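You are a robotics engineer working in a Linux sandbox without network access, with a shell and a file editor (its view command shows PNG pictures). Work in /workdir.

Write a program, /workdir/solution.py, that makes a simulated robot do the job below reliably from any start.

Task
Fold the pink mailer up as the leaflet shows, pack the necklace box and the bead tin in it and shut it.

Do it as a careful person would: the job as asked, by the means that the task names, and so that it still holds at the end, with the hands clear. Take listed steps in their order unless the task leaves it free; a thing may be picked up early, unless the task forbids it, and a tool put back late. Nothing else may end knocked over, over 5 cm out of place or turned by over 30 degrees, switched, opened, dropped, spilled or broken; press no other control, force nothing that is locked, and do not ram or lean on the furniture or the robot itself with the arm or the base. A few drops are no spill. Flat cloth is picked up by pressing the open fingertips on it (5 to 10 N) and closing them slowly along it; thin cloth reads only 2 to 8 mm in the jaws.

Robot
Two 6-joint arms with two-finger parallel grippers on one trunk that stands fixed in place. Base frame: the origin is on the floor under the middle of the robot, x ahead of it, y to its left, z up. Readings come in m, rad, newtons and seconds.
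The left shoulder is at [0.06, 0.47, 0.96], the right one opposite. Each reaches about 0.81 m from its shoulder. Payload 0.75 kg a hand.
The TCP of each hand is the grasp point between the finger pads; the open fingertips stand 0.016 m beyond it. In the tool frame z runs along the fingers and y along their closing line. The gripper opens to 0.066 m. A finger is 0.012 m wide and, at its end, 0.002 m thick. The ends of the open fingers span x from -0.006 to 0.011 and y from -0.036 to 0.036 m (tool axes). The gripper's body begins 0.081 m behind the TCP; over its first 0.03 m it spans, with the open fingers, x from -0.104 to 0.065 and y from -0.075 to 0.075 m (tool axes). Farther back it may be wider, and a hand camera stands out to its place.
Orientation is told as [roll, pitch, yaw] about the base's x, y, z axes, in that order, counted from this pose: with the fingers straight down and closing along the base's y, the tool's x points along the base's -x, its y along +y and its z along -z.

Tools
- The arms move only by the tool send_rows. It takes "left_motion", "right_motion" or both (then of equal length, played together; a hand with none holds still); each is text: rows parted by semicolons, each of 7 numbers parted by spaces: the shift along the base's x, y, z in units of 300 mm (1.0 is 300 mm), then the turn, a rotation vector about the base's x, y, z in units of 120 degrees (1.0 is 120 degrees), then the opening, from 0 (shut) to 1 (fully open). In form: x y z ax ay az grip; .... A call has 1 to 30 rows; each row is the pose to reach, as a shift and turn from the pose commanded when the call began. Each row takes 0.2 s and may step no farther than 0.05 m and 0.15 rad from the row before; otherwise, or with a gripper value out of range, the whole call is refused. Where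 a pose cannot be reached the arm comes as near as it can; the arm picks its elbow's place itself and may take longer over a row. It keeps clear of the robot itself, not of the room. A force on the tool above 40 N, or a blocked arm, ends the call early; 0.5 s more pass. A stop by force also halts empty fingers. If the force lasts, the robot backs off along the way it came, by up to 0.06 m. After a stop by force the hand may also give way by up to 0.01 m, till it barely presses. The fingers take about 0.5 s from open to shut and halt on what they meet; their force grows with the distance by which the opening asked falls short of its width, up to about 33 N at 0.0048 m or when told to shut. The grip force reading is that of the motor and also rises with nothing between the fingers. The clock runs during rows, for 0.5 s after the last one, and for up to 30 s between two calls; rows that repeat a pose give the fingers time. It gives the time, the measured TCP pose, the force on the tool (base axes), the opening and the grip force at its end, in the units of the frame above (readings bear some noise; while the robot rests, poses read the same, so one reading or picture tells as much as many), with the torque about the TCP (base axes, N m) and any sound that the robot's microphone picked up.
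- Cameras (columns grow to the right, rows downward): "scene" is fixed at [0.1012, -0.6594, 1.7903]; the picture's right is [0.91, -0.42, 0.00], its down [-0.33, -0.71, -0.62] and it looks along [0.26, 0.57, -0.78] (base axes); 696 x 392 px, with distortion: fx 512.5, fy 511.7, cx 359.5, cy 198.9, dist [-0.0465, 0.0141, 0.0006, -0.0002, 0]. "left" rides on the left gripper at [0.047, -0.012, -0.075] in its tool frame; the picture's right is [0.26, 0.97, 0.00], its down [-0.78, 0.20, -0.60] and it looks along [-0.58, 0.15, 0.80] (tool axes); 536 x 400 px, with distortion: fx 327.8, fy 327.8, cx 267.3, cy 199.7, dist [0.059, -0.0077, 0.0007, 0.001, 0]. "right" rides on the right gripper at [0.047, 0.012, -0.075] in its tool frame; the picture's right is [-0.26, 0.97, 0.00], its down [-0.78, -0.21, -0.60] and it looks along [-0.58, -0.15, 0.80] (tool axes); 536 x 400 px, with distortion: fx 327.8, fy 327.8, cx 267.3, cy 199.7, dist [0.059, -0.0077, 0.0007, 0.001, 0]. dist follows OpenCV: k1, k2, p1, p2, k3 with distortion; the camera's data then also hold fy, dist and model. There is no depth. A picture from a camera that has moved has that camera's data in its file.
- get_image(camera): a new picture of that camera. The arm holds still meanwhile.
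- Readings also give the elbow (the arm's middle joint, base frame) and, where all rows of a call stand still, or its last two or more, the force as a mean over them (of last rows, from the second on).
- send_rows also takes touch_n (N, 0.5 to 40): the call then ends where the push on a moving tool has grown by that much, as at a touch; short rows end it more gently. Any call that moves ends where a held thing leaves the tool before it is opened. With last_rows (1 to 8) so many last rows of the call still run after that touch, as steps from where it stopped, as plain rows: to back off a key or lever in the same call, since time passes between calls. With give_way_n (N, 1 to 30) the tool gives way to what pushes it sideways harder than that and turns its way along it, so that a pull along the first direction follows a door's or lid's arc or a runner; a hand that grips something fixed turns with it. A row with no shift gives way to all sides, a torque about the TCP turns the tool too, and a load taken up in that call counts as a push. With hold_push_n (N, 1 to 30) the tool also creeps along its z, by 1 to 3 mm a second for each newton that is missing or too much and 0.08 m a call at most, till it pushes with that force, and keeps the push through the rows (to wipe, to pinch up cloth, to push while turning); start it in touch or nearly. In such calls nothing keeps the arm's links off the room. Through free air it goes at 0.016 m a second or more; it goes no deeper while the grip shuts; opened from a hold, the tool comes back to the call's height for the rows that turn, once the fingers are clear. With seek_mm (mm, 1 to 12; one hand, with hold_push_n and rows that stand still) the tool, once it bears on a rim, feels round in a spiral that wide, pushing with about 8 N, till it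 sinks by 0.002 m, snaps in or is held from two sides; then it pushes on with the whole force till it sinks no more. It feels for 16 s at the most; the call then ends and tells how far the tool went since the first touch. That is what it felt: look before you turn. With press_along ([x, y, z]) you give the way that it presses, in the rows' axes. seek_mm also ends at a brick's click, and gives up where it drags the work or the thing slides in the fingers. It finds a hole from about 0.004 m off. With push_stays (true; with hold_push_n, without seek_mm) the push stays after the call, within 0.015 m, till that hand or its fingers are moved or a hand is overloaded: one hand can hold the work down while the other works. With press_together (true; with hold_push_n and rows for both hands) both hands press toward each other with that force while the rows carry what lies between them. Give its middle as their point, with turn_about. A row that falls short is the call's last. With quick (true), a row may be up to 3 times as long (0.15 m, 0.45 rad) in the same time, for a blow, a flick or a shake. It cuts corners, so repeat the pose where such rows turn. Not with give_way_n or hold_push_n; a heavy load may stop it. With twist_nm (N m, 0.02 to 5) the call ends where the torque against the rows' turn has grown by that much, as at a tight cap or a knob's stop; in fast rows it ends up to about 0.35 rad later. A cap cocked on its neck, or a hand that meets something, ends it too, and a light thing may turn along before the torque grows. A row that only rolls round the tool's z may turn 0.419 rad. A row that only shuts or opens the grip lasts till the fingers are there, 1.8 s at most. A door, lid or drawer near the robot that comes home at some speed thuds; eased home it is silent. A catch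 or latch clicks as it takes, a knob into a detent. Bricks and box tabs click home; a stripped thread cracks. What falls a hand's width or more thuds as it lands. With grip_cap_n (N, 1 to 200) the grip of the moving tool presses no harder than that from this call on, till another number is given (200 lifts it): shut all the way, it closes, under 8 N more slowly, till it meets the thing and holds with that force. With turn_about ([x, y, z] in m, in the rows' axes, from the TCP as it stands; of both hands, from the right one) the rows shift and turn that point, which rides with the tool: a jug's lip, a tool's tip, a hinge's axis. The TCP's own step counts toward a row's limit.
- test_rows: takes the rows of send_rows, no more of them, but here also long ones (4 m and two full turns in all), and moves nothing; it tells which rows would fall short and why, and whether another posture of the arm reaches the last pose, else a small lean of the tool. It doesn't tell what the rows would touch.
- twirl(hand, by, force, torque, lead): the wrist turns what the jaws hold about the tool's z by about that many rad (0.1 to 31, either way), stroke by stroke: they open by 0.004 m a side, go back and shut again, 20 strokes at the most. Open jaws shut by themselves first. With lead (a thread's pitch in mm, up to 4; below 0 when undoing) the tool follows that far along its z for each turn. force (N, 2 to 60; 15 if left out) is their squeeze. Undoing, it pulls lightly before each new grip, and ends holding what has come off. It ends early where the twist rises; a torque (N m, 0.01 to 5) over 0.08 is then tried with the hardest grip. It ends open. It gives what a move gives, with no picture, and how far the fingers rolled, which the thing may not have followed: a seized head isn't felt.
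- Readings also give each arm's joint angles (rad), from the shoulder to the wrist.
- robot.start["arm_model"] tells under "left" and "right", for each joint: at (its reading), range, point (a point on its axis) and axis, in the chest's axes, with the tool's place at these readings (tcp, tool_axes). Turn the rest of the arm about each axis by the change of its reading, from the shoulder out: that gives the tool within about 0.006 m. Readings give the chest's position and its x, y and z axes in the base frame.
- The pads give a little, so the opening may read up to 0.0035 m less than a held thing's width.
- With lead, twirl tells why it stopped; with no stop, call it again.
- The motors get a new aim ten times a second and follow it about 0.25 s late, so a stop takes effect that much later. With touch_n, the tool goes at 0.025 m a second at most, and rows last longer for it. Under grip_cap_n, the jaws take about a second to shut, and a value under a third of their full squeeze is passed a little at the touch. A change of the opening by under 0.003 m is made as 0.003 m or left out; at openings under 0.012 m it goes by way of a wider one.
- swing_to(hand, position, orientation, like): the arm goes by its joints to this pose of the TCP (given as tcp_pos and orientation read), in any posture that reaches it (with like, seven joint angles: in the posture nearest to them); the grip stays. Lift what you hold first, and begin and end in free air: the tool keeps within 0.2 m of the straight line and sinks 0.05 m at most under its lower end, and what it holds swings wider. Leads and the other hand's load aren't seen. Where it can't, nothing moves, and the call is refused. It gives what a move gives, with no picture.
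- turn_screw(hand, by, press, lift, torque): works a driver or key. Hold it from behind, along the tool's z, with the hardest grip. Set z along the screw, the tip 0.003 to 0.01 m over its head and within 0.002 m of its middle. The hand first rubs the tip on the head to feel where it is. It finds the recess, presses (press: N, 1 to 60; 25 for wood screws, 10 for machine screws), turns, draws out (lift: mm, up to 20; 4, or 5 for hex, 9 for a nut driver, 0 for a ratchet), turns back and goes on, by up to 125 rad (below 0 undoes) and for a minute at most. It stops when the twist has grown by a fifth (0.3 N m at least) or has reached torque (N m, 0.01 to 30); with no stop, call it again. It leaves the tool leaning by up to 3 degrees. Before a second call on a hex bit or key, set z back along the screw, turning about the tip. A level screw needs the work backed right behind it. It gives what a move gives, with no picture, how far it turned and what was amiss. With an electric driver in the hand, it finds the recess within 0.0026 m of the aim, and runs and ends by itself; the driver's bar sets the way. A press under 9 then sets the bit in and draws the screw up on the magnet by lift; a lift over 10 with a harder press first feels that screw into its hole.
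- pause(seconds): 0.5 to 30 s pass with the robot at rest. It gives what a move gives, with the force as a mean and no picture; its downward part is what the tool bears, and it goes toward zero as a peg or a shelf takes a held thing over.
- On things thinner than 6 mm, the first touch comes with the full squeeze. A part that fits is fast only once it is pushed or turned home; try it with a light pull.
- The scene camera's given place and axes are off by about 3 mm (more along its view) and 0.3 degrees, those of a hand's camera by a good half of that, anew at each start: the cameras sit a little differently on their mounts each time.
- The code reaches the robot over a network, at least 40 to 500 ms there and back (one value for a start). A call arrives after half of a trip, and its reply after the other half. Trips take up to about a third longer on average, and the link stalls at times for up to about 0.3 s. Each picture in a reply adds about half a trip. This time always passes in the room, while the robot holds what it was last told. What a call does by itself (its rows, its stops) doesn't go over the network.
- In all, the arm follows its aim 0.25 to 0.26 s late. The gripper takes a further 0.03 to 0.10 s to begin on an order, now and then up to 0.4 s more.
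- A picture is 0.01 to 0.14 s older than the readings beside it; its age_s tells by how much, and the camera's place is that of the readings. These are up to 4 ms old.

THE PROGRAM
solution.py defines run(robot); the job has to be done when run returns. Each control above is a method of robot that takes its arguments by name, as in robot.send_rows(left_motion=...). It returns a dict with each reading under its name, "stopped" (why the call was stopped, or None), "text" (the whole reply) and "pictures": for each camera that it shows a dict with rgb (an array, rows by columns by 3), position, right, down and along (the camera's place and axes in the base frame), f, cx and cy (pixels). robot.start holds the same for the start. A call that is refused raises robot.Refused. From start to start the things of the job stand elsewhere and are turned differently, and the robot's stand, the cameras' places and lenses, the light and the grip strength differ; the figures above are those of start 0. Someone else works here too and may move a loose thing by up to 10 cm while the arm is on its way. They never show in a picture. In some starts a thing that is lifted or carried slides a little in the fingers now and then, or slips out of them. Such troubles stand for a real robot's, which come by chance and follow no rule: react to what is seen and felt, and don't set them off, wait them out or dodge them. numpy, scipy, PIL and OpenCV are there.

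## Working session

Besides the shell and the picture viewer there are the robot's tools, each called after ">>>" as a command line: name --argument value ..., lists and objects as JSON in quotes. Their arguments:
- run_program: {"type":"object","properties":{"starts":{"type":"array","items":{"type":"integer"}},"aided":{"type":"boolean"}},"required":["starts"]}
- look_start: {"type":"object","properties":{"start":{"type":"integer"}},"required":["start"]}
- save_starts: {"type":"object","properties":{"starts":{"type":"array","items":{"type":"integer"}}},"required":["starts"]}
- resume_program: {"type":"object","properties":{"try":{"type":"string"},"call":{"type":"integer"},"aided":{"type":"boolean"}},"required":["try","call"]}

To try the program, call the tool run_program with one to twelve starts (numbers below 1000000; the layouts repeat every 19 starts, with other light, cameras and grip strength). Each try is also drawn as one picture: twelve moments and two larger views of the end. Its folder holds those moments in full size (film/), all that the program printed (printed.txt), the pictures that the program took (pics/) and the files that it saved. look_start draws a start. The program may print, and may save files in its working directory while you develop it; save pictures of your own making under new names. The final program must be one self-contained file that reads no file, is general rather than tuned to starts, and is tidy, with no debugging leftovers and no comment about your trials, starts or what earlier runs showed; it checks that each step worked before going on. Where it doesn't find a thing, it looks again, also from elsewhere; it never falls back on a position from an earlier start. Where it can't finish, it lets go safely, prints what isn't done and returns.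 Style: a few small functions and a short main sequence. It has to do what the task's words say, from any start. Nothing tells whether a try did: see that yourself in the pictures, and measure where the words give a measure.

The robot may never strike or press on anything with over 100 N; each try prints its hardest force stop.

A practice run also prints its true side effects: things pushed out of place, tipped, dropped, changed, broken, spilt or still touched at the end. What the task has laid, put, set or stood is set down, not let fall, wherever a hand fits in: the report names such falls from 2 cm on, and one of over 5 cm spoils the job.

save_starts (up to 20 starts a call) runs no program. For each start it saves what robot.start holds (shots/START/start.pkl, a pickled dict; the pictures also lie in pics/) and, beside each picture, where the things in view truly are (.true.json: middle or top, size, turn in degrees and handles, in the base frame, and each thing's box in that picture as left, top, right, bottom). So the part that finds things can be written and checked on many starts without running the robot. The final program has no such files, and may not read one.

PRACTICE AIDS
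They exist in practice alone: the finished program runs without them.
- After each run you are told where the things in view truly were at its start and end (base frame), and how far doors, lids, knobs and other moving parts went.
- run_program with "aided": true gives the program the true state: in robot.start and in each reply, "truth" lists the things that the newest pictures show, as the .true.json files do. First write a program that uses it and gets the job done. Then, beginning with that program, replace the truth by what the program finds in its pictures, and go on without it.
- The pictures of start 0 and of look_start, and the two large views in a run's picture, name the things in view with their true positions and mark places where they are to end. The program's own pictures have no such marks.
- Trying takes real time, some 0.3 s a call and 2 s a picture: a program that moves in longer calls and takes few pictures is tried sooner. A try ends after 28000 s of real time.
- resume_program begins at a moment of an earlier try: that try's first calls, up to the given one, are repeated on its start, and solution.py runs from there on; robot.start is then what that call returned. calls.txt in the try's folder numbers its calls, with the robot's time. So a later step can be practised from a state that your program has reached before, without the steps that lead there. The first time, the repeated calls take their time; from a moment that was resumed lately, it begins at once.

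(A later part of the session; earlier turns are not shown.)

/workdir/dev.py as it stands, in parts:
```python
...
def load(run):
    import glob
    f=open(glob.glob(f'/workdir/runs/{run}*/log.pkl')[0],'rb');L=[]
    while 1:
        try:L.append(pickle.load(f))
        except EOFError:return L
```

View /workdir/v/a.png

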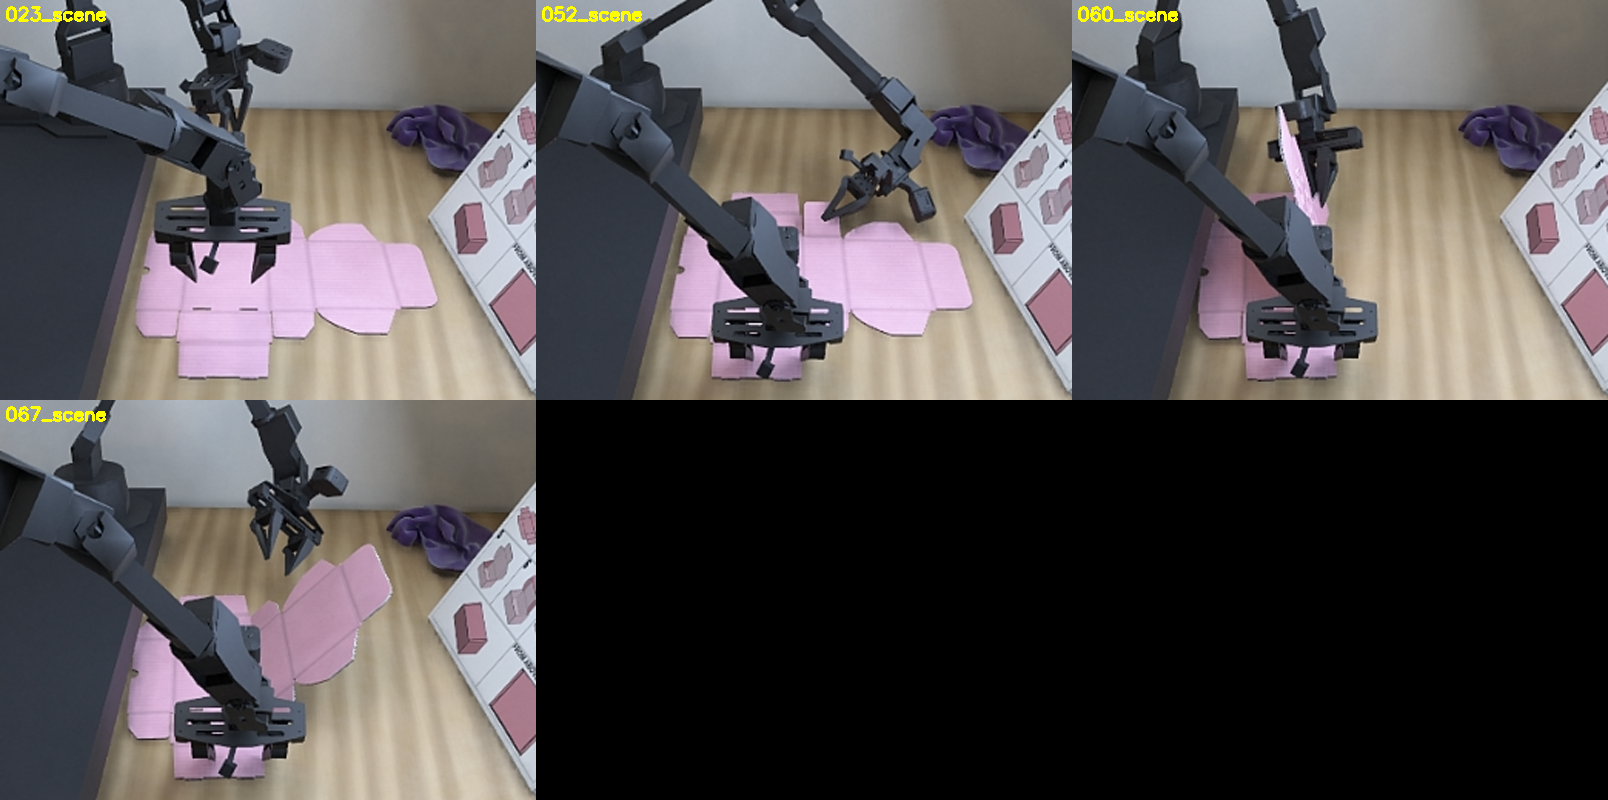

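```bash
cd /workdir; cat core.py
```

```text
import cv2
import numpy as np
from scipy.optimize import least_squares
from scipy.spatial.transform import Rotation

# Lengths are in mm. Joint angles are in rad, all other angles in degrees.
TABLE = 740.0
UP = np.array([0.0, 0.0, 1.0])
DOWN_TOOL = np.diag([-1.0, 1.0, -1.0])


def unit(v):
    return np.asarray(v, float) / np.linalg.norm(v)


def rot(vec):
    return cv2.Rodrigues(np.asarray(vec, float))[0]


def rotvec(R):
    return Rotation.from_matrix(R).as_rotvec()


def turn(axis, deg):
    return rot(np.radians(deg) * unit(axis))


def frame(R=np.eye(3), p=(0, 0, 0)):
    T = np.eye(4)
    T[:3, :3], T[:3, 3] = R, p
    return T


def inv(T):
    return frame(T[:3, :3].T, -T[:3, :3].T @ T[:3, 3])


def apply(T, P):
    return np.asarray(P, float) @ T[:3, :3].T + T[:3, 3]


def about(point, axis, deg):
    R = turn(axis, deg)
    return frame(R, point - R @ np.asarray(point, float))


def shifted(T, by):
    return frame(p=by) @ T


def blend(A, B, t):
    return frame(rot(t * rotvec(B[:3, :3] @ A[:3, :3].T)) @ A[:3, :3], A[:3, 3] + t * (B[:3, 3] - A[:3, 3]))


def heading(deg):
    return np.array([np.cos(np.radians(deg)), np.sin(np.radians(deg)), 0.0])


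def lean(azimuth, tilt, roll=0):
    """Fingers point down, leaning by tilt towards azimuth. At roll 0 they close level, the camera underneath."""
    return turn(UP, azimuth) @ turn((0, 1, 0), -tilt) @ turn(UP, roll) @ DOWN_TOOL


def placed(R, point, local):
    """The tool pose of orientation R that puts its point `local` at `point`."""
    return frame(R, np.asarray(point, float) - R @ np.asarray(local, float))


# ---------------------------------------------------------------- arms

UPPER_ARM, FOREARM, HAND = np.array([59.6, 0.0, 300.0]), 300.0, 199.8
UPPER_LEN, UPPER_SKEW = np.linalg.norm(UPPER_ARM), np.arctan2(59.6, 300.0)
Q_LOW = np.array([-2.95, -1.75, UPPER_SKEW + 0.15, -2.95, -1.75, -2.9])
Q_HIGH = np.array([2.95, 1.18, 3.0, 2.95, 2.1, 2.9])
STIFFNESS = np.array([80, 280, 220, 60, 40, 12.0]) * 1e3
FRICTION = np.array([0.0045, 0.011, 0.006, 0.003, 0.002, 0.004])
TIP = np.array([4.0, 0.0, 15.0])


def rz(a):
    return np.array([[np.cos(a), -np.sin(a), 0], [np.sin(a), np.cos(a), 0], [0, 0, 1]])


def ry(a):
    return np.array([[np.cos(a), 0, np.sin(a)], [0, 1, 0], [-np.sin(a), 0, np.cos(a)]])


def wrap(a):
    return (a + np.pi) % (2 * np.pi) - np.pi


def shoulder(side):
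    return np.array([60.0, 470.0 * side, 960.0])


def forward(side, q):
    A = rz(-side * q[0]) @ ry(q[1])
    B = A @ ry(q[2])
    R = B @ rz(-side * q[3]) @ ry(q[4]) @ rz(-side * q[5])
    return frame(R, shoulder(side) + A @ UPPER_ARM + B[:, 2] * FOREARM + R[:, 2] * HAND)


def joints_for(side, T, near):
    w = T[:3, 3] - T[:3, 2] * HAND - shoulder(side)
    waist = np.arctan2(w[1], w[0])
    bend = np.arccos(np.clip((w @ w - UPPER_LEN ** 2 - FOREARM ** 2) / (2 * UPPER_LEN * FOREARM), -1, 1))
    lift = np.arctan2(np.hypot(w[0], w[1]), w[2]) - UPPER_SKEW
    lift -= np.arctan2(FOREARM * np.sin(bend), UPPER_LEN + FOREARM * np.cos(bend))
    elbow = bend + UPPER_SKEW
    W = (rz(waist) @ ry(lift + elbow)).T @ T[:3, :3]
    a, b, c = np.arctan2(W[1, 2], W[0, 2]), np.arccos(np.clip(W[2, 2], -1, 1)), np.arctan2(W[2, 1], -W[2, 0])
    ways = [np.array([-side * waist, lift, elbow, -side * wrap(a + f), b * np.cos(f), -side * wrap(c + f)])
            for f in (0, np.pi)]
    return min(ways, key=lambda q: np.abs(q - near).sum())


def slack(q):
    return min((q - Q_LOW).min(), (Q_HIGH - q).min())


def sag(q):
    fore = FOREARM * np.sin(q[1] + q[2])
    return np.array([0, 42e-6 * (UPPER_LEN * np.sin(q[1] + UPPER_SKEW) + fore), 36e-6 * fore, 0, 0, 0])


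class Arm:
    """One arm, steered by where its tool truly is: joint offsets, sag and friction are made up for."""

    def __init__(self, robot, name):
        self.robot, self.name, self.side = robot, name, 1 if name == "left" else -1
        self.offset, self.drag = np.zeros(6), np.zeros(6)
        self.lag = np.stack([np.zeros(6), FRICTION], 1)  # per joint: steady droop, friction
        self.lag_cov = np.array([np.diag([0.005, 0.3 * f]) ** 2 for f in FRICTION])
        self.grip, self.push, self.contact = 1.0, np.zeros(3), TIP
        self.take(robot.start)
        self.resync()

    def take(self, reply):
        R = Rotation.from_euler("xyz", reply[self.name + "_orientation"]).as_matrix() @ DOWN_TOOL
        self.read = frame(R, np.array(reply[self.name + "_tcp_pos"]) * 1e3)
        q = np.delete(reply[self.name + "_joint angles"], 2)
        self.q = (q + joints_for(self.side, self.read, q)) / 2
        self.gap = reply[self.name + "_finger_gap"] * 1e3

    def resync(self):
        self.sent, self.aim, self.q_aim = self.read, self.pose(), self.q + self.offset

    def pose(self):
        return forward(self.side, self.q + self.offset)

    def at(self, local=TIP):
        return apply(self.pose(), local)

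    def command(self, T, push):
        q = joints_for(self.side, T, self.q_aim)
        self.drag = np.clip(self.drag + (q - self.q_aim) / 0.0015, -1, 1)
        self.q_aim = q
        p = apply(T, self.contact)
        J = np.array([apply(forward(self.side, q + 1e-6 * e), self.contact) - p for e in np.eye(6)]) / 1e-6
        load = J @ push / STIFFNESS if push.any() else 0
        return forward(self.side, q - self.offset - sag(q) + self.lag[:, 0] + self.drag * self.lag[:, 1] + load)

    def steps(self, way, step, swing):
        """Cuts waypoints (pose, or (pose, grip, push)) into rows."""
        out, A, g0, f0 = [], self.aim, self.grip, self.push
        for w in way:
            B, g, f = (w + (None, None))[:3] if isinstance(w, tuple) else (w, None, None)
            g, f = g0 if g is None else g, f0 if f is None else np.array(f, float)
            n = max(np.linalg.norm(B[:3, 3] - A[:3, 3]) / step, np.linalg.norm(f - f0) / 3,
                    np.degrees(np.linalg.norm(rotvec(B[:3, :3] @ A[:3, :3].T))) / swing)
            n = max(1, int(np.ceil(n - 1e-6)))
            out += [(blend(A, B, k / n), g0 + (g - g0) * k / n, f0 + (f - f0) * k / n) for k in range(1, n + 1)]
            A, g0, f0 = B, g, f
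        return out

    def rows(self, steps):
        poses = [self.command(T, push) for T, _, push in steps]
        rows = [[*(T[:3, 3] - self.sent[:3, 3]) / 300, *rotvec(T[:3, :3] @ self.sent[:3, :3].T) / np.radians(120), s[1]]
                for T, s in zip(poses, steps)]
        self.sent = poses[-1]
        self.aim, self.grip, self.push = steps[-1]
        return ";".join(" ".join(f"{x:.5f}" for x in row) for row in rows)

    def go(self, *way, step=30, swing=6, **options):
        steps = self.steps(way, step, swing)
        for i in range(0, len(steps), 24):
            reply = self.robot.send_rows(**{self.name + "_motion": self.rows(steps[i:i + 24])}, **options)
            self.take(reply)
            if "is now the measured" in reply["text"] or reply["stopped"]:
                self.resync()
                return False
        return True

    def learn_lag(self):
        miss = np.clip(self.q_aim - self.offset - self.q, -0.02, 0.02)
        for j in np.flatnonzero(np.abs(self.drag) == 1):
            h, P = np.array([1.0, self.drag[j]]), self.lag_cov[j] + np.diag([0.002 ** 2, 0.0003 ** 2])
            gain = P @ h / (h @ P @ h + 0.0015 ** 2)
            self.lag[j] += gain * miss[j]
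            self.lag_cov[j] = P - np.outer(gain, h @ P)

    def reach(self, *way, within=1.2, **options):
        """Goes through free air, then corrects until the contact point is where it should be."""
        self.go(*way, **options)
        for _ in range(3):
            self.learn_lag()
            if np.linalg.norm(self.at(self.contact) - apply(self.aim, self.contact)) < within:
                break
            self.q_aim = self.q + self.offset
            self.go(self.aim)

    def swing_to(self, T):
        self.push = np.zeros(3)
        self.sent, self.aim = self.command(T, self.push), T
        angles = Rotation.from_matrix(self.sent[:3, :3] @ DOWN_TOOL).as_euler("xyz")
        self.take(self.robot.swing_to(hand=self.name, position=(self.sent[:3, 3] / 1e3).tolist(), orientation=angles.tolist()))


# ---------------------------------------------------------------- the mailer
# Its frame lies on the table under the middle of the base: u towards the lid, v to the left.

CARD = 2.8


def both_sides(half):
    return half + [(u, -v) for u, v in half[::-1]]


def mirrored(outline, su, sv):
    return [(u * su, v * sv) for u, v in outline]


EAR = [(63.5, 95), (63.5, 152), (106, 152), (121.1, 127), (121.2, 95)]
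WING = [(126, 86.7), (129, 98.6), (134.5, 109), (144.2, 118.8), (158.3, 130.6), (178, 141), (217, 141), (236, 86.7)]
OUTER = [(62.3, 98.4), (62.3, 161.8), (-62.3, 161.8), (-62.3, 98.4)]
TOP = [(58.2, 161.3), (58.2, 168.2), (-58.2, 168.2), (-58.2, 161.3)]
INNER = [(58, 168.2), (55, 229), (44, 229), (43, 231.3), (22, 231.3), (21, 229),
         (-21, 229), (-22, 231.3), (-43, 231.3), (-44, 229), (-55, 229), (-58, 168.2)]
SLOTS = [[(a, s * 88.8), (b, s * 88.8), (b, s * 93.8), (a, s * 93.8)] for s in (1, -1) for a, b in ((20, 45), (-45, -20))]
# name: (parent, a point of the crease, direction away from the crease, outline)
PANELS = {
    "base": (None, (0, 0), (1, 0), both_sides([(61.5, 98.4), (-61.5, 98.4)])),
    "front": ("base", (-61.5, 0), (-1, 0), both_sides([(-61.5, 95), (-124, 95), (-124, 11), (-117, 8), (-113.5, 3)])),
    "back": ("base", (61.5, 0), (1, 0), both_sides([(61.5, 95), (124.3, 95)])),
    "lid": ("back", (124.3, 0), (1, 0), both_sides([(124.3, 86.7), (244, 86.7)])),
    "tuck": ("lid", (244, 0), (1, 0), both_sides([(244, 83), (281, 82), (291, 79), (298, 72), (301, 62)])),
}
for _s, _n in ((1, "L"), (-1, "R")):
    PANELS["fear" + _n] = ("front", (0, 95 * _s), (0, _s), mirrored(EAR, -1, _s))
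    PANELS["bear" + _n] = ("back", (0, 95 * _s), (0, _s), mirrored(EAR, 1, _s))
    PANELS["outer" + _n] = ("base", (0, 98.4 * _s), (0, _s), mirrored(OUTER, 1, _s))
    PANELS["top" + _n] = ("outer" + _n, (0, 161.3 * _s), (0, _s), mirrored(TOP, 1, _s))
    PANELS["inner" + _n] = ("top" + _n, (0, 168.2 * _s), (0, _s), mirrored(INNER, 1, _s))
    PANELS["wing" + _n] = ("lid", (0, 86.7 * _s), (0, _s), mirrored(WING, 1, _s))


def panel_frames(angles):
    """For each panel, the motion from the flat blank to its folded place."""
    F = {}
    for name, (parent, crease, out, _) in PANELS.items():
        fold = about(np.array([*crease, CARD / 2]), (out[1], -out[0], 0), angles.get(name, 0.0))
        F[name] = F[parent] @ fold if parent else np.eye(4)
    return F


def camera_pose(pic):
    u, _, vt = np.linalg.svd(np.array([pic["right"], pic["down"], pic["along"]]).T)
    return frame(u @ vt, np.array(pic["position"]) * 1e3)


def project(pic, X):
    z = np.maximum(X[..., 2], 1.0)
    x, y = X[..., 0] / z, X[..., 1] / z
    k1, k2, p1, p2, k3 = pic["dist"]
    r2 = np.minimum(x * x + y * y, 2)
    d = 1 + r2 * (k1 + r2 * (k2 + r2 * k3))
    return np.stack([pic["f"] * (x * d + 2 * p1 * x * y + p2 * (r2 + 2 * x * x)) + pic["cx"],
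                     pic["fy"] * (y * d + p1 * (r2 + 2 * y * y) + 2 * p2 * x * y) + pic["cy"]], -1)
```

```bash
cd /workdir; cat lab.py ops.py solution.py dev.py pics.py; ls; ls runs
```

```text
"""Development helpers: truth-driven world, clearance warnings, saved states."""
from core import *
import pickle,dev,flatfit,card
np.set_printoptions(precision=1,suppress=True,linewidth=200)
SHORT={'back wall':'back','front wall':'front','lid':'lid','tuck flap':'tuck'}
for a,b in(('left','L'),('right','R')): SHORT.update({a+' back ear':'bear'+b,a+' front ear':'fear'+b,a+' outer wall':'outer'+b,a+' wall top':'top'+b,a+' inner wall':'inner'+b,a+' lid wing':'wing'+b})
def boxes(side): return {'rail':(-35,22,-75,75,-105,-81),'d405':(-105,-30,-23,23,-140,-90),'cam':(30,65,-14-12*side,14-12*side,-100,-68),'motor':(-30,30,-35,35,-220,-100)}
def boxpts(b): return np.stack(np.meshgrid(*[np.linspace(b[2*i],b[2*i+1],2+int((b[2*i+1]-b[2*i])/15)) for i in range(3)]),-1).reshape(-1,3)
def boxdist(b,P):
    d=np.maximum(np.array(b[::2])-P,P-np.array(b[1::2]));return (np.linalg.norm(np.maximum(d,0),axis=1)+np.minimum(d.max(1),0)).min()
def panelpts(n):
    P=np.array(PANELS[n][3],float);G=np.stack(np.meshgrid(np.arange(P[:,0].min(),P[:,0].max(),12),np.arange(P[:,1].min(),P[:,1].max(),12)),-1).reshape(-1,2)
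    G=np.array([g for g in G if cv2.pointPolygonTest(P.astype('f4'),tuple(map(float,g)),False)>=0]+[a+t*(b-a) for a,b in zip(P,np.roll(P,-1,0)) for t in np.linspace(0,1,6)]);return np.c_[G,np.full(len(G),1.4)]
PP={n:panelpts(n) for n in PANELS}
def clearance(side,T,M,ang,other=None,lim=8):
    out={};F=panel_frames(ang);Ti=inv(T)
    for k,b in boxes(side).items():
        P=apply(T,boxpts(b));out[k+'-table']=P[:,2].min()-TABLE;out[k+'-platform']=boxdist((-500,178,-700,700,740,839),P)
        for n in PANELS: out[k+'-'+n]=boxdist(b,apply(Ti@M@F[n],PP[n]))
        if other is not None:
            for k2,b2 in boxes(-side).items(): out[k+'-other '+k2]=boxdist(b2,apply(inv(other),P))
    return {k:round(v) for k,v in out.items() if v<lim}
class Rec(dev.Rec):
    def __getattr__(s,name):
        f=super().__getattr__(name)
        def call(**kw):
            r=f(**kw)
            ex=[l[:140] for l in r.get('text','').split('\n') if l and not l.startswith(('time','left_','right_','chest','left joints','right joints','stops so','truth'))]
            if ex and name!='get_image': print('!!',s.n,ex)
            return r
        return call
class Lab:
    def __init__(s,robot,state=None):
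        s.r=Rec(robot);s.L=Arm(s.r,'left');s.R=Arm(s.r,'right');s.ang={};s.things={}
        if state:
            d=pickle.load(open('/workdir/st/'+state,'rb'));s.r.n=d['n'];s.ang=d['ang'];s.M=d['M'];s.tilt=0
            for a in(s.L,s.R): a.__dict__.update(d[a.name])
            s.pic('scene');s.upd()
        else:
            s.upd()
            for a in(s.L,s.R): a.mount=inv(a.read)@camera_pose(robot.start['pictures'][a.name])
    def save(s,name):
        pickle.dump(dict(n=s.r.n,ang=s.ang,M=s.M,**{a.name:{k:v for k,v in a.__dict__.items() if k!='robot'} for a in(s.L,s.R)}),open('/workdir/st/'+name,'wb'));print('saved',name,'call',s.r.n)
    def upd(s):
        s.seen=[]
        for t in s.r.last.get('truth',[]):
            n=t['name'][12:];s.things[t['name']]=t
            if t['name']=='pink mailer': s.M=frame(turn(UP,t['yaw']+90),[t['centre'][0]*1e3,t['centre'][1]*1e3,TABLE]);s.tilt=t['tilt']
            elif n in SHORT: s.ang[SHORT[n]]=t['now'];s.seen.append(SHORT[n])
    def pose(s,p,R,loc=TIP): return s.M@placed(R,p,loc)
    def where(s,a,loc=None): return apply(inv(s.M),a.at(a.contact if loc is None else loc))
    def say(s,tag,a,names=None,loc=None):
        s.upd();err=a.at(a.contact)-apply(a.aim,a.contact)
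        A=' '.join(f'{k}:{s.ang[k]:.0f}'+('' if k in s.seen else '?') for k in (names.split() if names else [k for k in s.ang if abs(s.ang[k])>1.5]) if k in s.ang)
        c=clearance(a.side,a.pose(),s.M,s.ang,(s.R if a is s.L else s.L).pose(),4)
        print(tag,f'#{s.r.n}',s.where(a,loc),'e',(s.M[:3,:3].T@err).round(),f'M{s.M[0,3]:.0f},{s.M[1,3]:.0f},{np.degrees(np.arctan2(s.M[1,0],s.M[0,0])):.0f},{s.tilt}',A,c or '')
    def pic(s,*cams):
        for c in cams: r=s.r.get_image(camera=c)
        return r['pictures'][c]
    def calib(s,a,poses):
        obs=[];m=lambda T:frame(T[:3,:3],T[:3,3]/1e3);mm=lambda T:frame(T[:3,:3],T[:3,3]*1e3)
        for i,T in enumerate(poses):
            (a.reach if i else a.swing_to)(T);c=s.pic(a.name);M=shifted(s.M,(0,0,1.4));q=joints_for(a.side,camera_pose(c)@inv(a.mount),a.q)
            CM,info=flatfit.fit(c,m(inv(forward(a.side,q+a.offset)@a.mount)@M),flatfit.finger_mask(c,a.gap/1e3,m(a.mount)))
            if info and info['n']>80: obs.append((q,M@inv(mm(CM))@inv(a.mount)))
            def f(x): return np.concatenate([np.r_[T[:3,3]-forward(a.side,q+x)[:3,3],rotvec(T[:3,:3]@forward(a.side,q+x)[:3,:3].T)*170] for q,T in obs]+[x/[.02,.01,.02,.05,.05,.05]])
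            r=least_squares(f,a.offset);a.q_aim=a.q_aim+r.x-a.offset;a.offset=r.x;a.aim=forward(a.side,a.q_aim)
        print('cal',a.name,len(obs),np.degrees(a.offset),np.abs(r.fun[:-6]).max().round(1))
    def grasp(s,panel,uv,d,ang,flip=1,depth=TIP):
        "tool pose with the fingertips at flat point uv of the panel, pointing along flat direction d"
        z=unit([*d,0.]);y=-UP*flip
        return s.M@panel_frames({**s.ang,**ang})[panel]@placed(np.array([np.cross(y,z),y,z]).T,[*uv,CARD/2],depth)
from lab import *
def hold(e,a,p,R,F=10,grip=.9):
    a.contact=TIP;a.go((e.pose((*p,50),R),grip,(0,0,0)));a.reach(e.pose((*p,10),R))
    a.go(e.pose((*p,-1),R),step=3);z=e.where(a)[2];a.go((e.pose((*p,z),R),None,(0,0,-F)),step=3);e.say('hold',a)
def unhold(e,a,up=60):
    a.go((a.aim,None,(0,0,0)),shifted(a.aim,(0,0,up)))
def pry(e,a,panel,uv,to,tilt=18,flip=1,pre=4,watch=''):
    _,h,d,_=PANELS[panel];d=np.array([*d,0.]);az=np.degrees(np.arctan2(-d[1],-d[0]));O=lean(az,tilt,90*flip);a.contact=loc=np.array((4,33*flip,15.))
    P=lambda s,z:e.pose(np.r_[uv,z]+d*s,O,loc);watch=watch or panel
    a.reach((P(10,30),1,(0,0,0)),P(8,6))
    a.go(P(8,-5),step=3);z0=e.where(a)[2]
    a.reach(P(8,z0+.8),within=.5)
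    a.go(P(-pre,z0+.8),step=2);e.say('push',a,watch)
    def arc(t,pre): return e.pose(apply(panel_frames(to(t))[panel],np.r_[uv,.8]-pre*d)+z0*UP,O,loc)
    a.go(*[arc(t,pre) for t in np.linspace(0,1,9)[1:]],step=3);e.say('lift',a,watch)
    return P,z0
import sys;sys.path.insert(0,'/workdir')
from ops import *
def run(robot):
    e=Lab(robot,'b0');L,R=e.L,e.R
    hold(e,R,(25,-195),lean(90,30))
    pry(e,L,'bearL',(85,152),lambda t:dict(bearL=45*t),watch='bearL back')
    L.go(shifted(L.aim,e.M[:3,1]*25),step=6);e.say('off',L,'bearL back');L.contact=TIP
    G=lambda W,E,back=0:e.grasp('bearL',np.array((98,127))+back*unit((1,1)),(-1,-1),dict(back=W,bearL=E,lid=0),flip=1)
    L.go((shifted(L.aim,(0,0,40)),.7));L.reach(shifted(G(0,45),e.M[:3,1]*35+e.M[:3,0]*10));e.say('pre',L,'bearL back')
    L.go(G(0,45),step=6);e.say('in',L,'bearL back');L.go((L.aim,0));e.say('shut',L,'bearL back');print(L.gap);e.pic('scene');e.save('c1')
    for W,E in((30,35),(60,15),(85,0),(110,-15),(135,-30),(150,-35)):
        L.go(G(W,E),step=10);e.say((W,E),L,'bearL bearR back lid outerL')
    e.pic('scene');e.r.pause(seconds=10);e.say('held',L,'bearL back lid')
    L.go(G(135,-30),G(110,-15),G(85,0),step=10);e.say('back',L,'bearL back lid')
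    L.go((L.aim,.7));L.go(G(85,0,50));e.pic('scene');e.say('free',L,'bearL back lid')
"""Recording wrapper: logs every call and reply of a try."""
import pickle,numpy as np
class Rec:
    def __init__(s,robot,n0=0):
        s.r=robot;s.start=robot.start;s.Refused=robot.Refused;s.n=n0;s.f=open('log.pkl','wb');s.last=robot.start
        pickle.dump(('start',{},robot.start),s.f)
    def __getattr__(s,name):
        def call(**kw):
            s.n+=1
            r=getattr(s.r,name)(**kw);s.last=r
            pickle.dump((name,kw,r),s.f);s.f.flush();return r
        return call
def load(run):
    import glob
    f=open(glob.glob(f'/workdir/runs/{run}*/log.pkl')[0],'rb');L=[]
    while 1:
        try:L.append(pickle.load(f))
        except EOFError:return L
import sys,glob,cv2
from mont import mont
d=sorted(glob.glob('/workdir/runs/*'))[-1] if len(sys.argv)<2 or sys.argv[1]=='.' else glob.glob(f'/workdir/runs/{sys.argv[1]}*')[0]
P=[p for p in sorted(glob.glob(d+'/pics/*.png')) if '/000_' not in p]
if len(sys.argv)>2 and sys.argv[2]!='.': P=eval('P['+sys.argv[2]+']')
ims=[]
for p in P:
    im=cv2.imread(p)
    if 'scene' in p: im=cv2.resize(im[0:260,210:558],(536,400),interpolation=cv2.INTER_CUBIC)
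    ims.append(im)
mont(ims,min(len(P),int(sys.argv[3]) if len(sys.argv)>3 else 3),'/workdir/v/a.png',float(sys.argv[4]) if len(sys.argv)>4 else 1,[p.split('/')[-1][:-4] for p in P])
__pycache__
arm.py
card.py
core.py
crop.py
dev.py
ex.py
flatfit.py
kin.py
lab.py
mont.py
old
ops.py
pics
pics.py
rect.py
runs
shots
show.sh
solution.py
st
start0
t.py
top.py
v
002_start0
003_start0
003_start10
004_start10
005_start10
006_start10
007_start10
008_start10
009_start10
010_start10
011_start10
012_start10
013_start10
014_start10
015_start10
016_start10
017_start10
018_start10
019_start10
020_start10
021_start10
022_start10
```

View /workdir/start0/pics/000_scene.png

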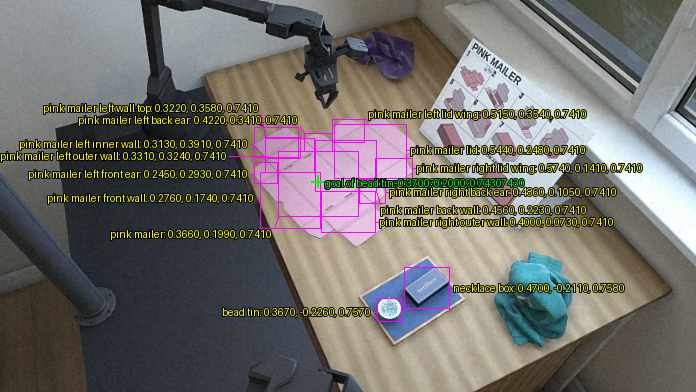

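```bash
cd /workdir; cat runs/022_start10/printed.txt; cat flatfit.py card.py; python - <<'E'
import dev
L=dev.load('022')
for n,k,r in L:
    t=r.get('text','')
    if 'reach' in t: print(n,t[:900]);break
E
```

```text
hold #24 [  26.3 -195.2    6. ] e [ 0. -0. -0.] M314,112,1,0  
push #32 [ 88.4 154.4  -1.5] e [ 2.  5. -0.] M313,111,1,0 bearL:-0 back:0 
lift #33 [ 88.6 140.3  36.1] e [ 4.  6. -0.] M313,110,1,0 bearL:41 back:0 
off #34 [ 83.6 156.9  36. ] e [-0. -2. -0.] M314,110,1,0 bearL:16 back:-0 
pre #38 [110.1 152.3  24.2] e [ 1. -0.  0.] M313,110,1,0 bearL:16 back:0 {'rail-table': -1}
in #39 [ 96.1 120.   21.4] e [-2.  2. -3.] M313,110,1,0 bearL:22 back:0 {'rail-table': -3, 'd405-table': 2}
shut #40 [ 95.3 117.7  22.4] e [-3.  0. -2.] M313,110,1,1 bearL:44 back:-0 {'rail-table': -3, 'd405-table': 3}
2.0
saved c1 call 41
(30, 35) #42 [ 85.  120.5  32.6] e [-4.  1. -3.] M310,110,2,1 bearL:34 bearR:0 back:28 lid:0 outerL:-0 
(60, 15) #43 [ 75.2 125.8  34.2] e [-5.  1. -3.] M305,110,3,1 bearL:14 bearR:0 back:57 lid:0 outerL:-0 
(85, 0) #44 [ 68.4 127.   34.4] e [-3.  1. -3.] M300,110,4,0 bearL:-1 bearR:0 back:82 lid:0? outerL:-0 
(110, -15) #45 [ 62.3 125.8  36.2] e [-1.  1. -2.] M296,110,5,0 bearL:-14 bearR:0 back:105 lid:0? outerL:-0 
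!! 46 ['left hand out of reach, approached as far as the arm can: row 1 (row 1: joint 6 at its end (1 is at the shoulder); short by 0.004 m and 0.07']
(135, -30) #46 [ 62.  125.4  37.6] e [15.  3. -1.] M296,110,5,1 bearL:-15 bearR:0 back:105 lid:0? outerL:-0 
!! 47 ['left hand out of reach, approached as far as the arm can: row 1 (row 1: joint 6 at its end (1 is at the shoulder); short by 0.01 m and 0.07 ']
(150, -35) #47 [ 61.8 125.3  37.9] e [23.  4.  2.] M296,110,5,1 bearL:-15 bearR:0 back:106 lid:0? outerL:-0 
held #49 [ 62.8 125.2  37.9] e [23.  4.  2.] M295,110,5,1 bearL:-15 back:106 lid:0? 
back #50 [ 83.8 124.1  52.9] e [25. -4. 15.] M299,110,4,4 bearL:7 back:45 lid:0 
free #53 [104.8 161.9  90. ] e [36.  1. 17.] M298,111,4,0 bearL:2 back:45? lid:-0 
from card import *
from scipy.ndimage import map_coordinates,gaussian_filter
def outline_pts(step=4):
    S=4;M=np.zeros((500*S,500*S),'u1');o=np.array([150,250])
    for n in PAN: cv2.fillPoly(M,[((np.array(PAN[n][3])+o)*S*16).astype('i4')],255,shift=4)
    for s in SLOTS: cv2.fillPoly(M,[((np.array(s)+o)*S*16).astype('i4')],0,shift=4)
    P=[];N=[];I=[]
    for k,poly in enumerate([PAN[n][3] for n in PAN]+SLOTS):
        poly=np.array(poly,float)
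        for e,(a,b) in enumerate(zip(poly,np.roll(poly,-1,0))):
            L=np.linalg.norm(b-a);n=max(1,int(L/step));nn=np.array([b[1]-a[1],a[0]-b[0]])/L
            for t in (np.arange(n)+.5)/n:
                p=a+t*(b-a);g=lambda q:M[int((q[1]+o[1])*S),int((q[0]+o[0])*S)]>0
                for sg in(1,-1):
                    if g(p-sg*nn*1.5) and not g(p+sg*nn*1.5) and not g(p+sg*nn*3.5): P.append(p);N.append(sg*nn);I.append((k,e))
    return P3(P,TH/2),np.c_[np.array(N),np.zeros(len(N))],np.array(I)
OP,ON,OI=outline_pts()
def pinkness(rgb):
    f=gaussian_filter(rgb.astype('f4'),(.7,.7,0));return f[...,2]*1.0-f[...,1]*.85+f[...,0]*.2
def finger_mask(c,gap,TC):
    m=np.zeros(c['rgb'].shape[:2],'u1')
    for s in(1,-1):
        for pts in ([(11,-2,16),(11,4,16),(-3,-2,16),(-3,4,16),(23,3,-42),(23,31,-42),(-27,0,-42),(-27,31,-42)],[(23,3,-38),(23,32,-38),(31,3,-52),(31,32,-52),(-27,0,-42),(-27,31,-42),(-30,3,-75),(10,3,-70),(10,32,-65)]):
            P=np.array(pts,float);P[:,1]=s*(P[:,1]+gap*500);p=pix({**c,'dist':[0]*5},ap(inv(TC),P/1e3))
            cv2.fillConvexPoly(m,cv2.convexHull(np.clip(p,-5000,5000).astype('i4')),1)
    return cv2.dilate(m,np.ones((9,9),'u1'))>0
def fit(c,CM,mask,ranges=(45,30,20,12,8,5,3,3)):
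    I=pinkness(c['rgb']);H,W=I.shape
    for rg in ranges:
        X=ap(CM,OP);p=pix(c,X);t=pix(c,ap(CM,OP+.001*np.cross(ON,[0,0,1])))-p;n=np.c_[t[:,1],-t[:,0]];n/=np.linalg.norm(n,axis=1)[:,None]+1e-9
        n*=np.sign(((pix(c,ap(CM,OP+.001*ON))-p)*n).sum(1))[:,None]
        s=np.arange(-rg-2,rg+2.1,.5);q=p[:,None]+n[:,None]*s[None,:,None]
        v=map_coordinates(I,[q[...,1],q[...,0]],order=1,mode='nearest');bad=map_coordinates(mask.astype('u1'),[q[...,1],q[...,0]],order=0,cval=1)>0
        g=v[:,:-4]-v[:,4:];g[bad[:,:-4]|bad[:,4:]]=0;s=s[2:-2]
        k=(g*(1-.3*np.abs(s)/rg)).argmax(1);k=np.clip(k,1,len(s)-2);i=np.arange(len(k));a,b,cc=g[i,k-1],g[i,k],g[i,k+1]
        d=s[k]+.5*np.clip((a-cc)/(2*(a-2*b+cc)-1e-6),-1,1);ok=(b>14)&(X[:,2]>.03)&~bad[:,bad.shape[1]//2]
        if ok.sum()<20: return CM,None
        J=np.stack([((pix(c,X+(np.eye(3)[j]*1e-5 if j<3 else np.cross(np.eye(3)[j-3]*1e-5,X)))-p)*n).sum(1)/1e-5 for j in range(6)],1)[ok];d=d[ok];x=np.zeros(6)
        for sc in (rg/2,rg/3,rg/4,rg/5,rg/5):
            w=1/(1+((d-J@x)/sc)**2)**2;A=J.T@(J*w[:,None])/sc**2
            x=np.linalg.solve(A+np.diag([1/.002**2]*3+[1/.02**2]*3),J.T@(w*d)/sc**2)
        CM=T_of(rv(x[3:]),x[:3])@CM
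    r=d-J@x
    return CM,dict(n=int((np.abs(r)<1).sum()),tot=int(ok.sum()),r=r,ok=ok,sd=np.sqrt(np.diag(np.linalg.inv(A+1e-6*np.eye(6)))),scale=((pix(c,ap(CM,OP+.001*ON))-p)*n).sum(1)[ok])
if __name__=='__main__':
    import pickle,dev,sys
    from mont import mont
    res=[];ims=[]
    for run in sys.argv[1:]:
        o=pickle.load(open(f'runs/{run}/cal.pkl','rb'));st=dev.load(run)[0][2]
        m=st['truth'][0];M=T_of(rv([0,0,np.radians(m['yaw']+90)]),[*m['centre'][:2],.7414])
        for h,cmd,r,c in o:
            TC=inv(T_of(rpy2R(st[h+'_orientation']),st[h+'_tcp_pos']))@camT(st['pictures'][h])
            mask=finger_mask(c,r[h+'_finger_gap'],TC);CM,info=fit(c,inv(camT(c))@M,mask)
            Tr=camT(c)@inv(TC);Tt=M@inv(CM)@inv(TC)
            if info and info['n']>60: print(h,info['n'],info['tot'],(Tt[:3,3]-Tr[:3,3]).round(4)*1e3,np.degrees(logR(Tt[:3,:3]@Tr[:3,:3].T)).round(1),(info['sd'][:3]*1e3).round(1));res.append((run,h,cmd,r,Tr,Tt,info))
            im=draw(c,CM,{},1);im[mask]//=2;ims.append(im)
    mont(ims[:8]+ims[22:26],4,'v/a.png',.9);pickle.dump(res,open('res.pkl','wb'))
from kin import *
import cv2
TH=0.0028
def sym(half): return half+[(u,-v) for u,v in half[::-1]]
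def mir(P,su=1,sv=1): return [(u*su,v*sv) for u,v in P]
EAR=[(63.5,95),(63.5,152),(106,152),(121.1,127),(121.2,95)]
WING=[(126,86.7),(129,98.6),(134.5,109),(144.2,118.8),(158.3,130.6),(178,141),(217,141),(236,86.7)]
INNER=[(58,168.2),(55,229),(44,229),(43,231.3),(22,231.3),(21,229),(-21,229),(-22,231.3),(-43,231.3),(-44,229),(-55,229),(-58,168.2)]
# name: parent, hinge point (u,v), outward direction, outline
PAN={'base':(None,(0,0),(1,0),sym([(61.5,98.4)])+sym([(-61.5,-98.4)])),
 'front':('base',(-61.5,0),(-1,0),sym([(-61.5,95),(-124,95),(-124,11),(-117,8),(-113.5,3)])),
 'back':('base',(61.5,0),(1,0),sym([(61.5,95),(124.3,95)])),
 'lid':('back',(124.3,0),(1,0),sym([(124.3,86.7),(244,86.7)])),
 'tuck':('lid',(244,0),(1,0),sym([(244,83),(281,82),(291,79),(298,72),(301,62)]))}
for s,n in((1,'L'),(-1,'R')):
    PAN['fear'+n]=('front',(0,95*s),(0,s),mir(EAR,-1,s))
    PAN['bear'+n]=('back',(0,95*s),(0,s),mir(EAR,1,s))
    PAN['outer'+n]=('base',(0,98.4*s),(0,s),mir([(62.3,98.4),(62.3,161.8),(-62.3,161.8),(-62.3,98.4)],1,s))
    PAN['top'+n]=('outer'+n,(0,161.3*s),(0,s),mir([(58.2,161.3),(58.2,168.2),(-58.2,168.2),(-58.2,161.3)],1,s))
    PAN['inner'+n]=('top'+n,(0,168.2*s),(0,s),mir(INNER,1,s))
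    PAN['wing'+n]=('lid',(0,86.7*s),(0,s),mir(WING,1,s))
NAMES=list(PAN)
SLOTS=[[(u0,s*88.8),(u1,s*88.8),(u1,s*93.8),(u0,s*93.8)] for s in(1,-1) for u0,u1 in((20,45),(-45,-20))]
def frames(ang):
    F={}
    for n,(par,h,d,_) in PAN.items():
        if par is None: F[n]=np.eye(4);continue
        R=rv(np.array([d[1],-d[0],0.])*ang.get(n,0));p=np.array([*h,0])/1e3
        F[n]=F[par]@T_of(R,p-R@p)
    return F
def P3(poly,z=0): return np.c_[np.array(poly,float)/1e3,np.full(len(poly),z)]
def camT(c):
    u,_,vt=np.linalg.svd(np.array([c['right'],c['down'],c['along']]).T);return T_of(u@vt,c['position'])
def pix(c,X):
    z=np.maximum(X[...,2],1e-3);x,y=X[...,0]/z,X[...,1]/z;k1,k2,p1,p2,k3=c['dist'];r2=np.minimum(x*x+y*y,2);d=1+k1*r2+k2*r2*r2+k3*r2**3
    return np.stack([c['f']*(x*d+2*p1*x*y+p2*(r2+2*x*x))+c['cx'],c['fy']*(y*d+p1*(r2+2*y*y)+2*p2*x*y)+c['cy']],-1)
def draw(c,CM,ang,scale=2,col=(0,255,0)):
    im=cv2.resize(c['rgb'][...,::-1].copy(),None,fx=scale,fy=scale,interpolation=cv2.INTER_CUBIC);F=frames(ang)
    for n,poly in [(n,PAN[n][3]) for n in PAN]+[('base',s) for s in SLOTS]:
        P=P3(poly,TH/2);P=np.concatenate([np.linspace(a,b,8) for a,b in zip(P,np.roll(P,-1,0))])
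        X=ap(CM@F[n],P);p=(pix(c,X)+.5)*scale-.5
        for a,b,z in zip(p,p[1:],X[:,2]):
            if z>.02 and np.abs(a).max()<3000 and np.abs(b).max()<3000: cv2.line(im,tuple((a*16).astype(int).tolist()),tuple((b*16).astype(int).tolist()),col,1,cv2.LINE_AA,4)
    return im
send_rows time: 68.0
left_tcp_pos: [0.334, 0.2425, 0.7906]
left_orientation: [0.413, -0.609, -2.131]
left_wrist_force: [7.1, -0.5, -7.7]
left_ft_torque: [-0.02, 0.35, 0.12]
left_finger_gap: 0.002
left_gripper_force: 29.8
left_joint angles: [0.353, 0.37, 0.0, 2.379, 1.531, 0.637, -3.049]
left_elbow: [0.2139, 0.4128, 1.218]
left hand out of reach, approached as far as the arm can: row 1 (row 1: joint 6 at its end (1 is at the shoulder); short by 0.004 m and 0.07 rad)
right_tcp_pos: [0.3348, -0.0868, 0.7585]
right_orientation: [-0.066, -0.492, 1.71]
right_wrist_force: [1.0, 1.9, 3.0]
right_ft_torque: [0.02, 0.01, 0.0]
right_finger_gap: 0.0592
right_gripper_force: 0.0
right_joint angles: [0.81, 0.599, 0.0, 1.899, 0.915, 0.426, -1.691]
right_elbow: [0.2111, -0.3121, 1.1739]
left joints allow a turn about the tool's z of: [0.0, -6.109]
chest position: [-0.0001, -0.0001, 0.96]
chest axes: [[1.0, 0.0, 0.0
```

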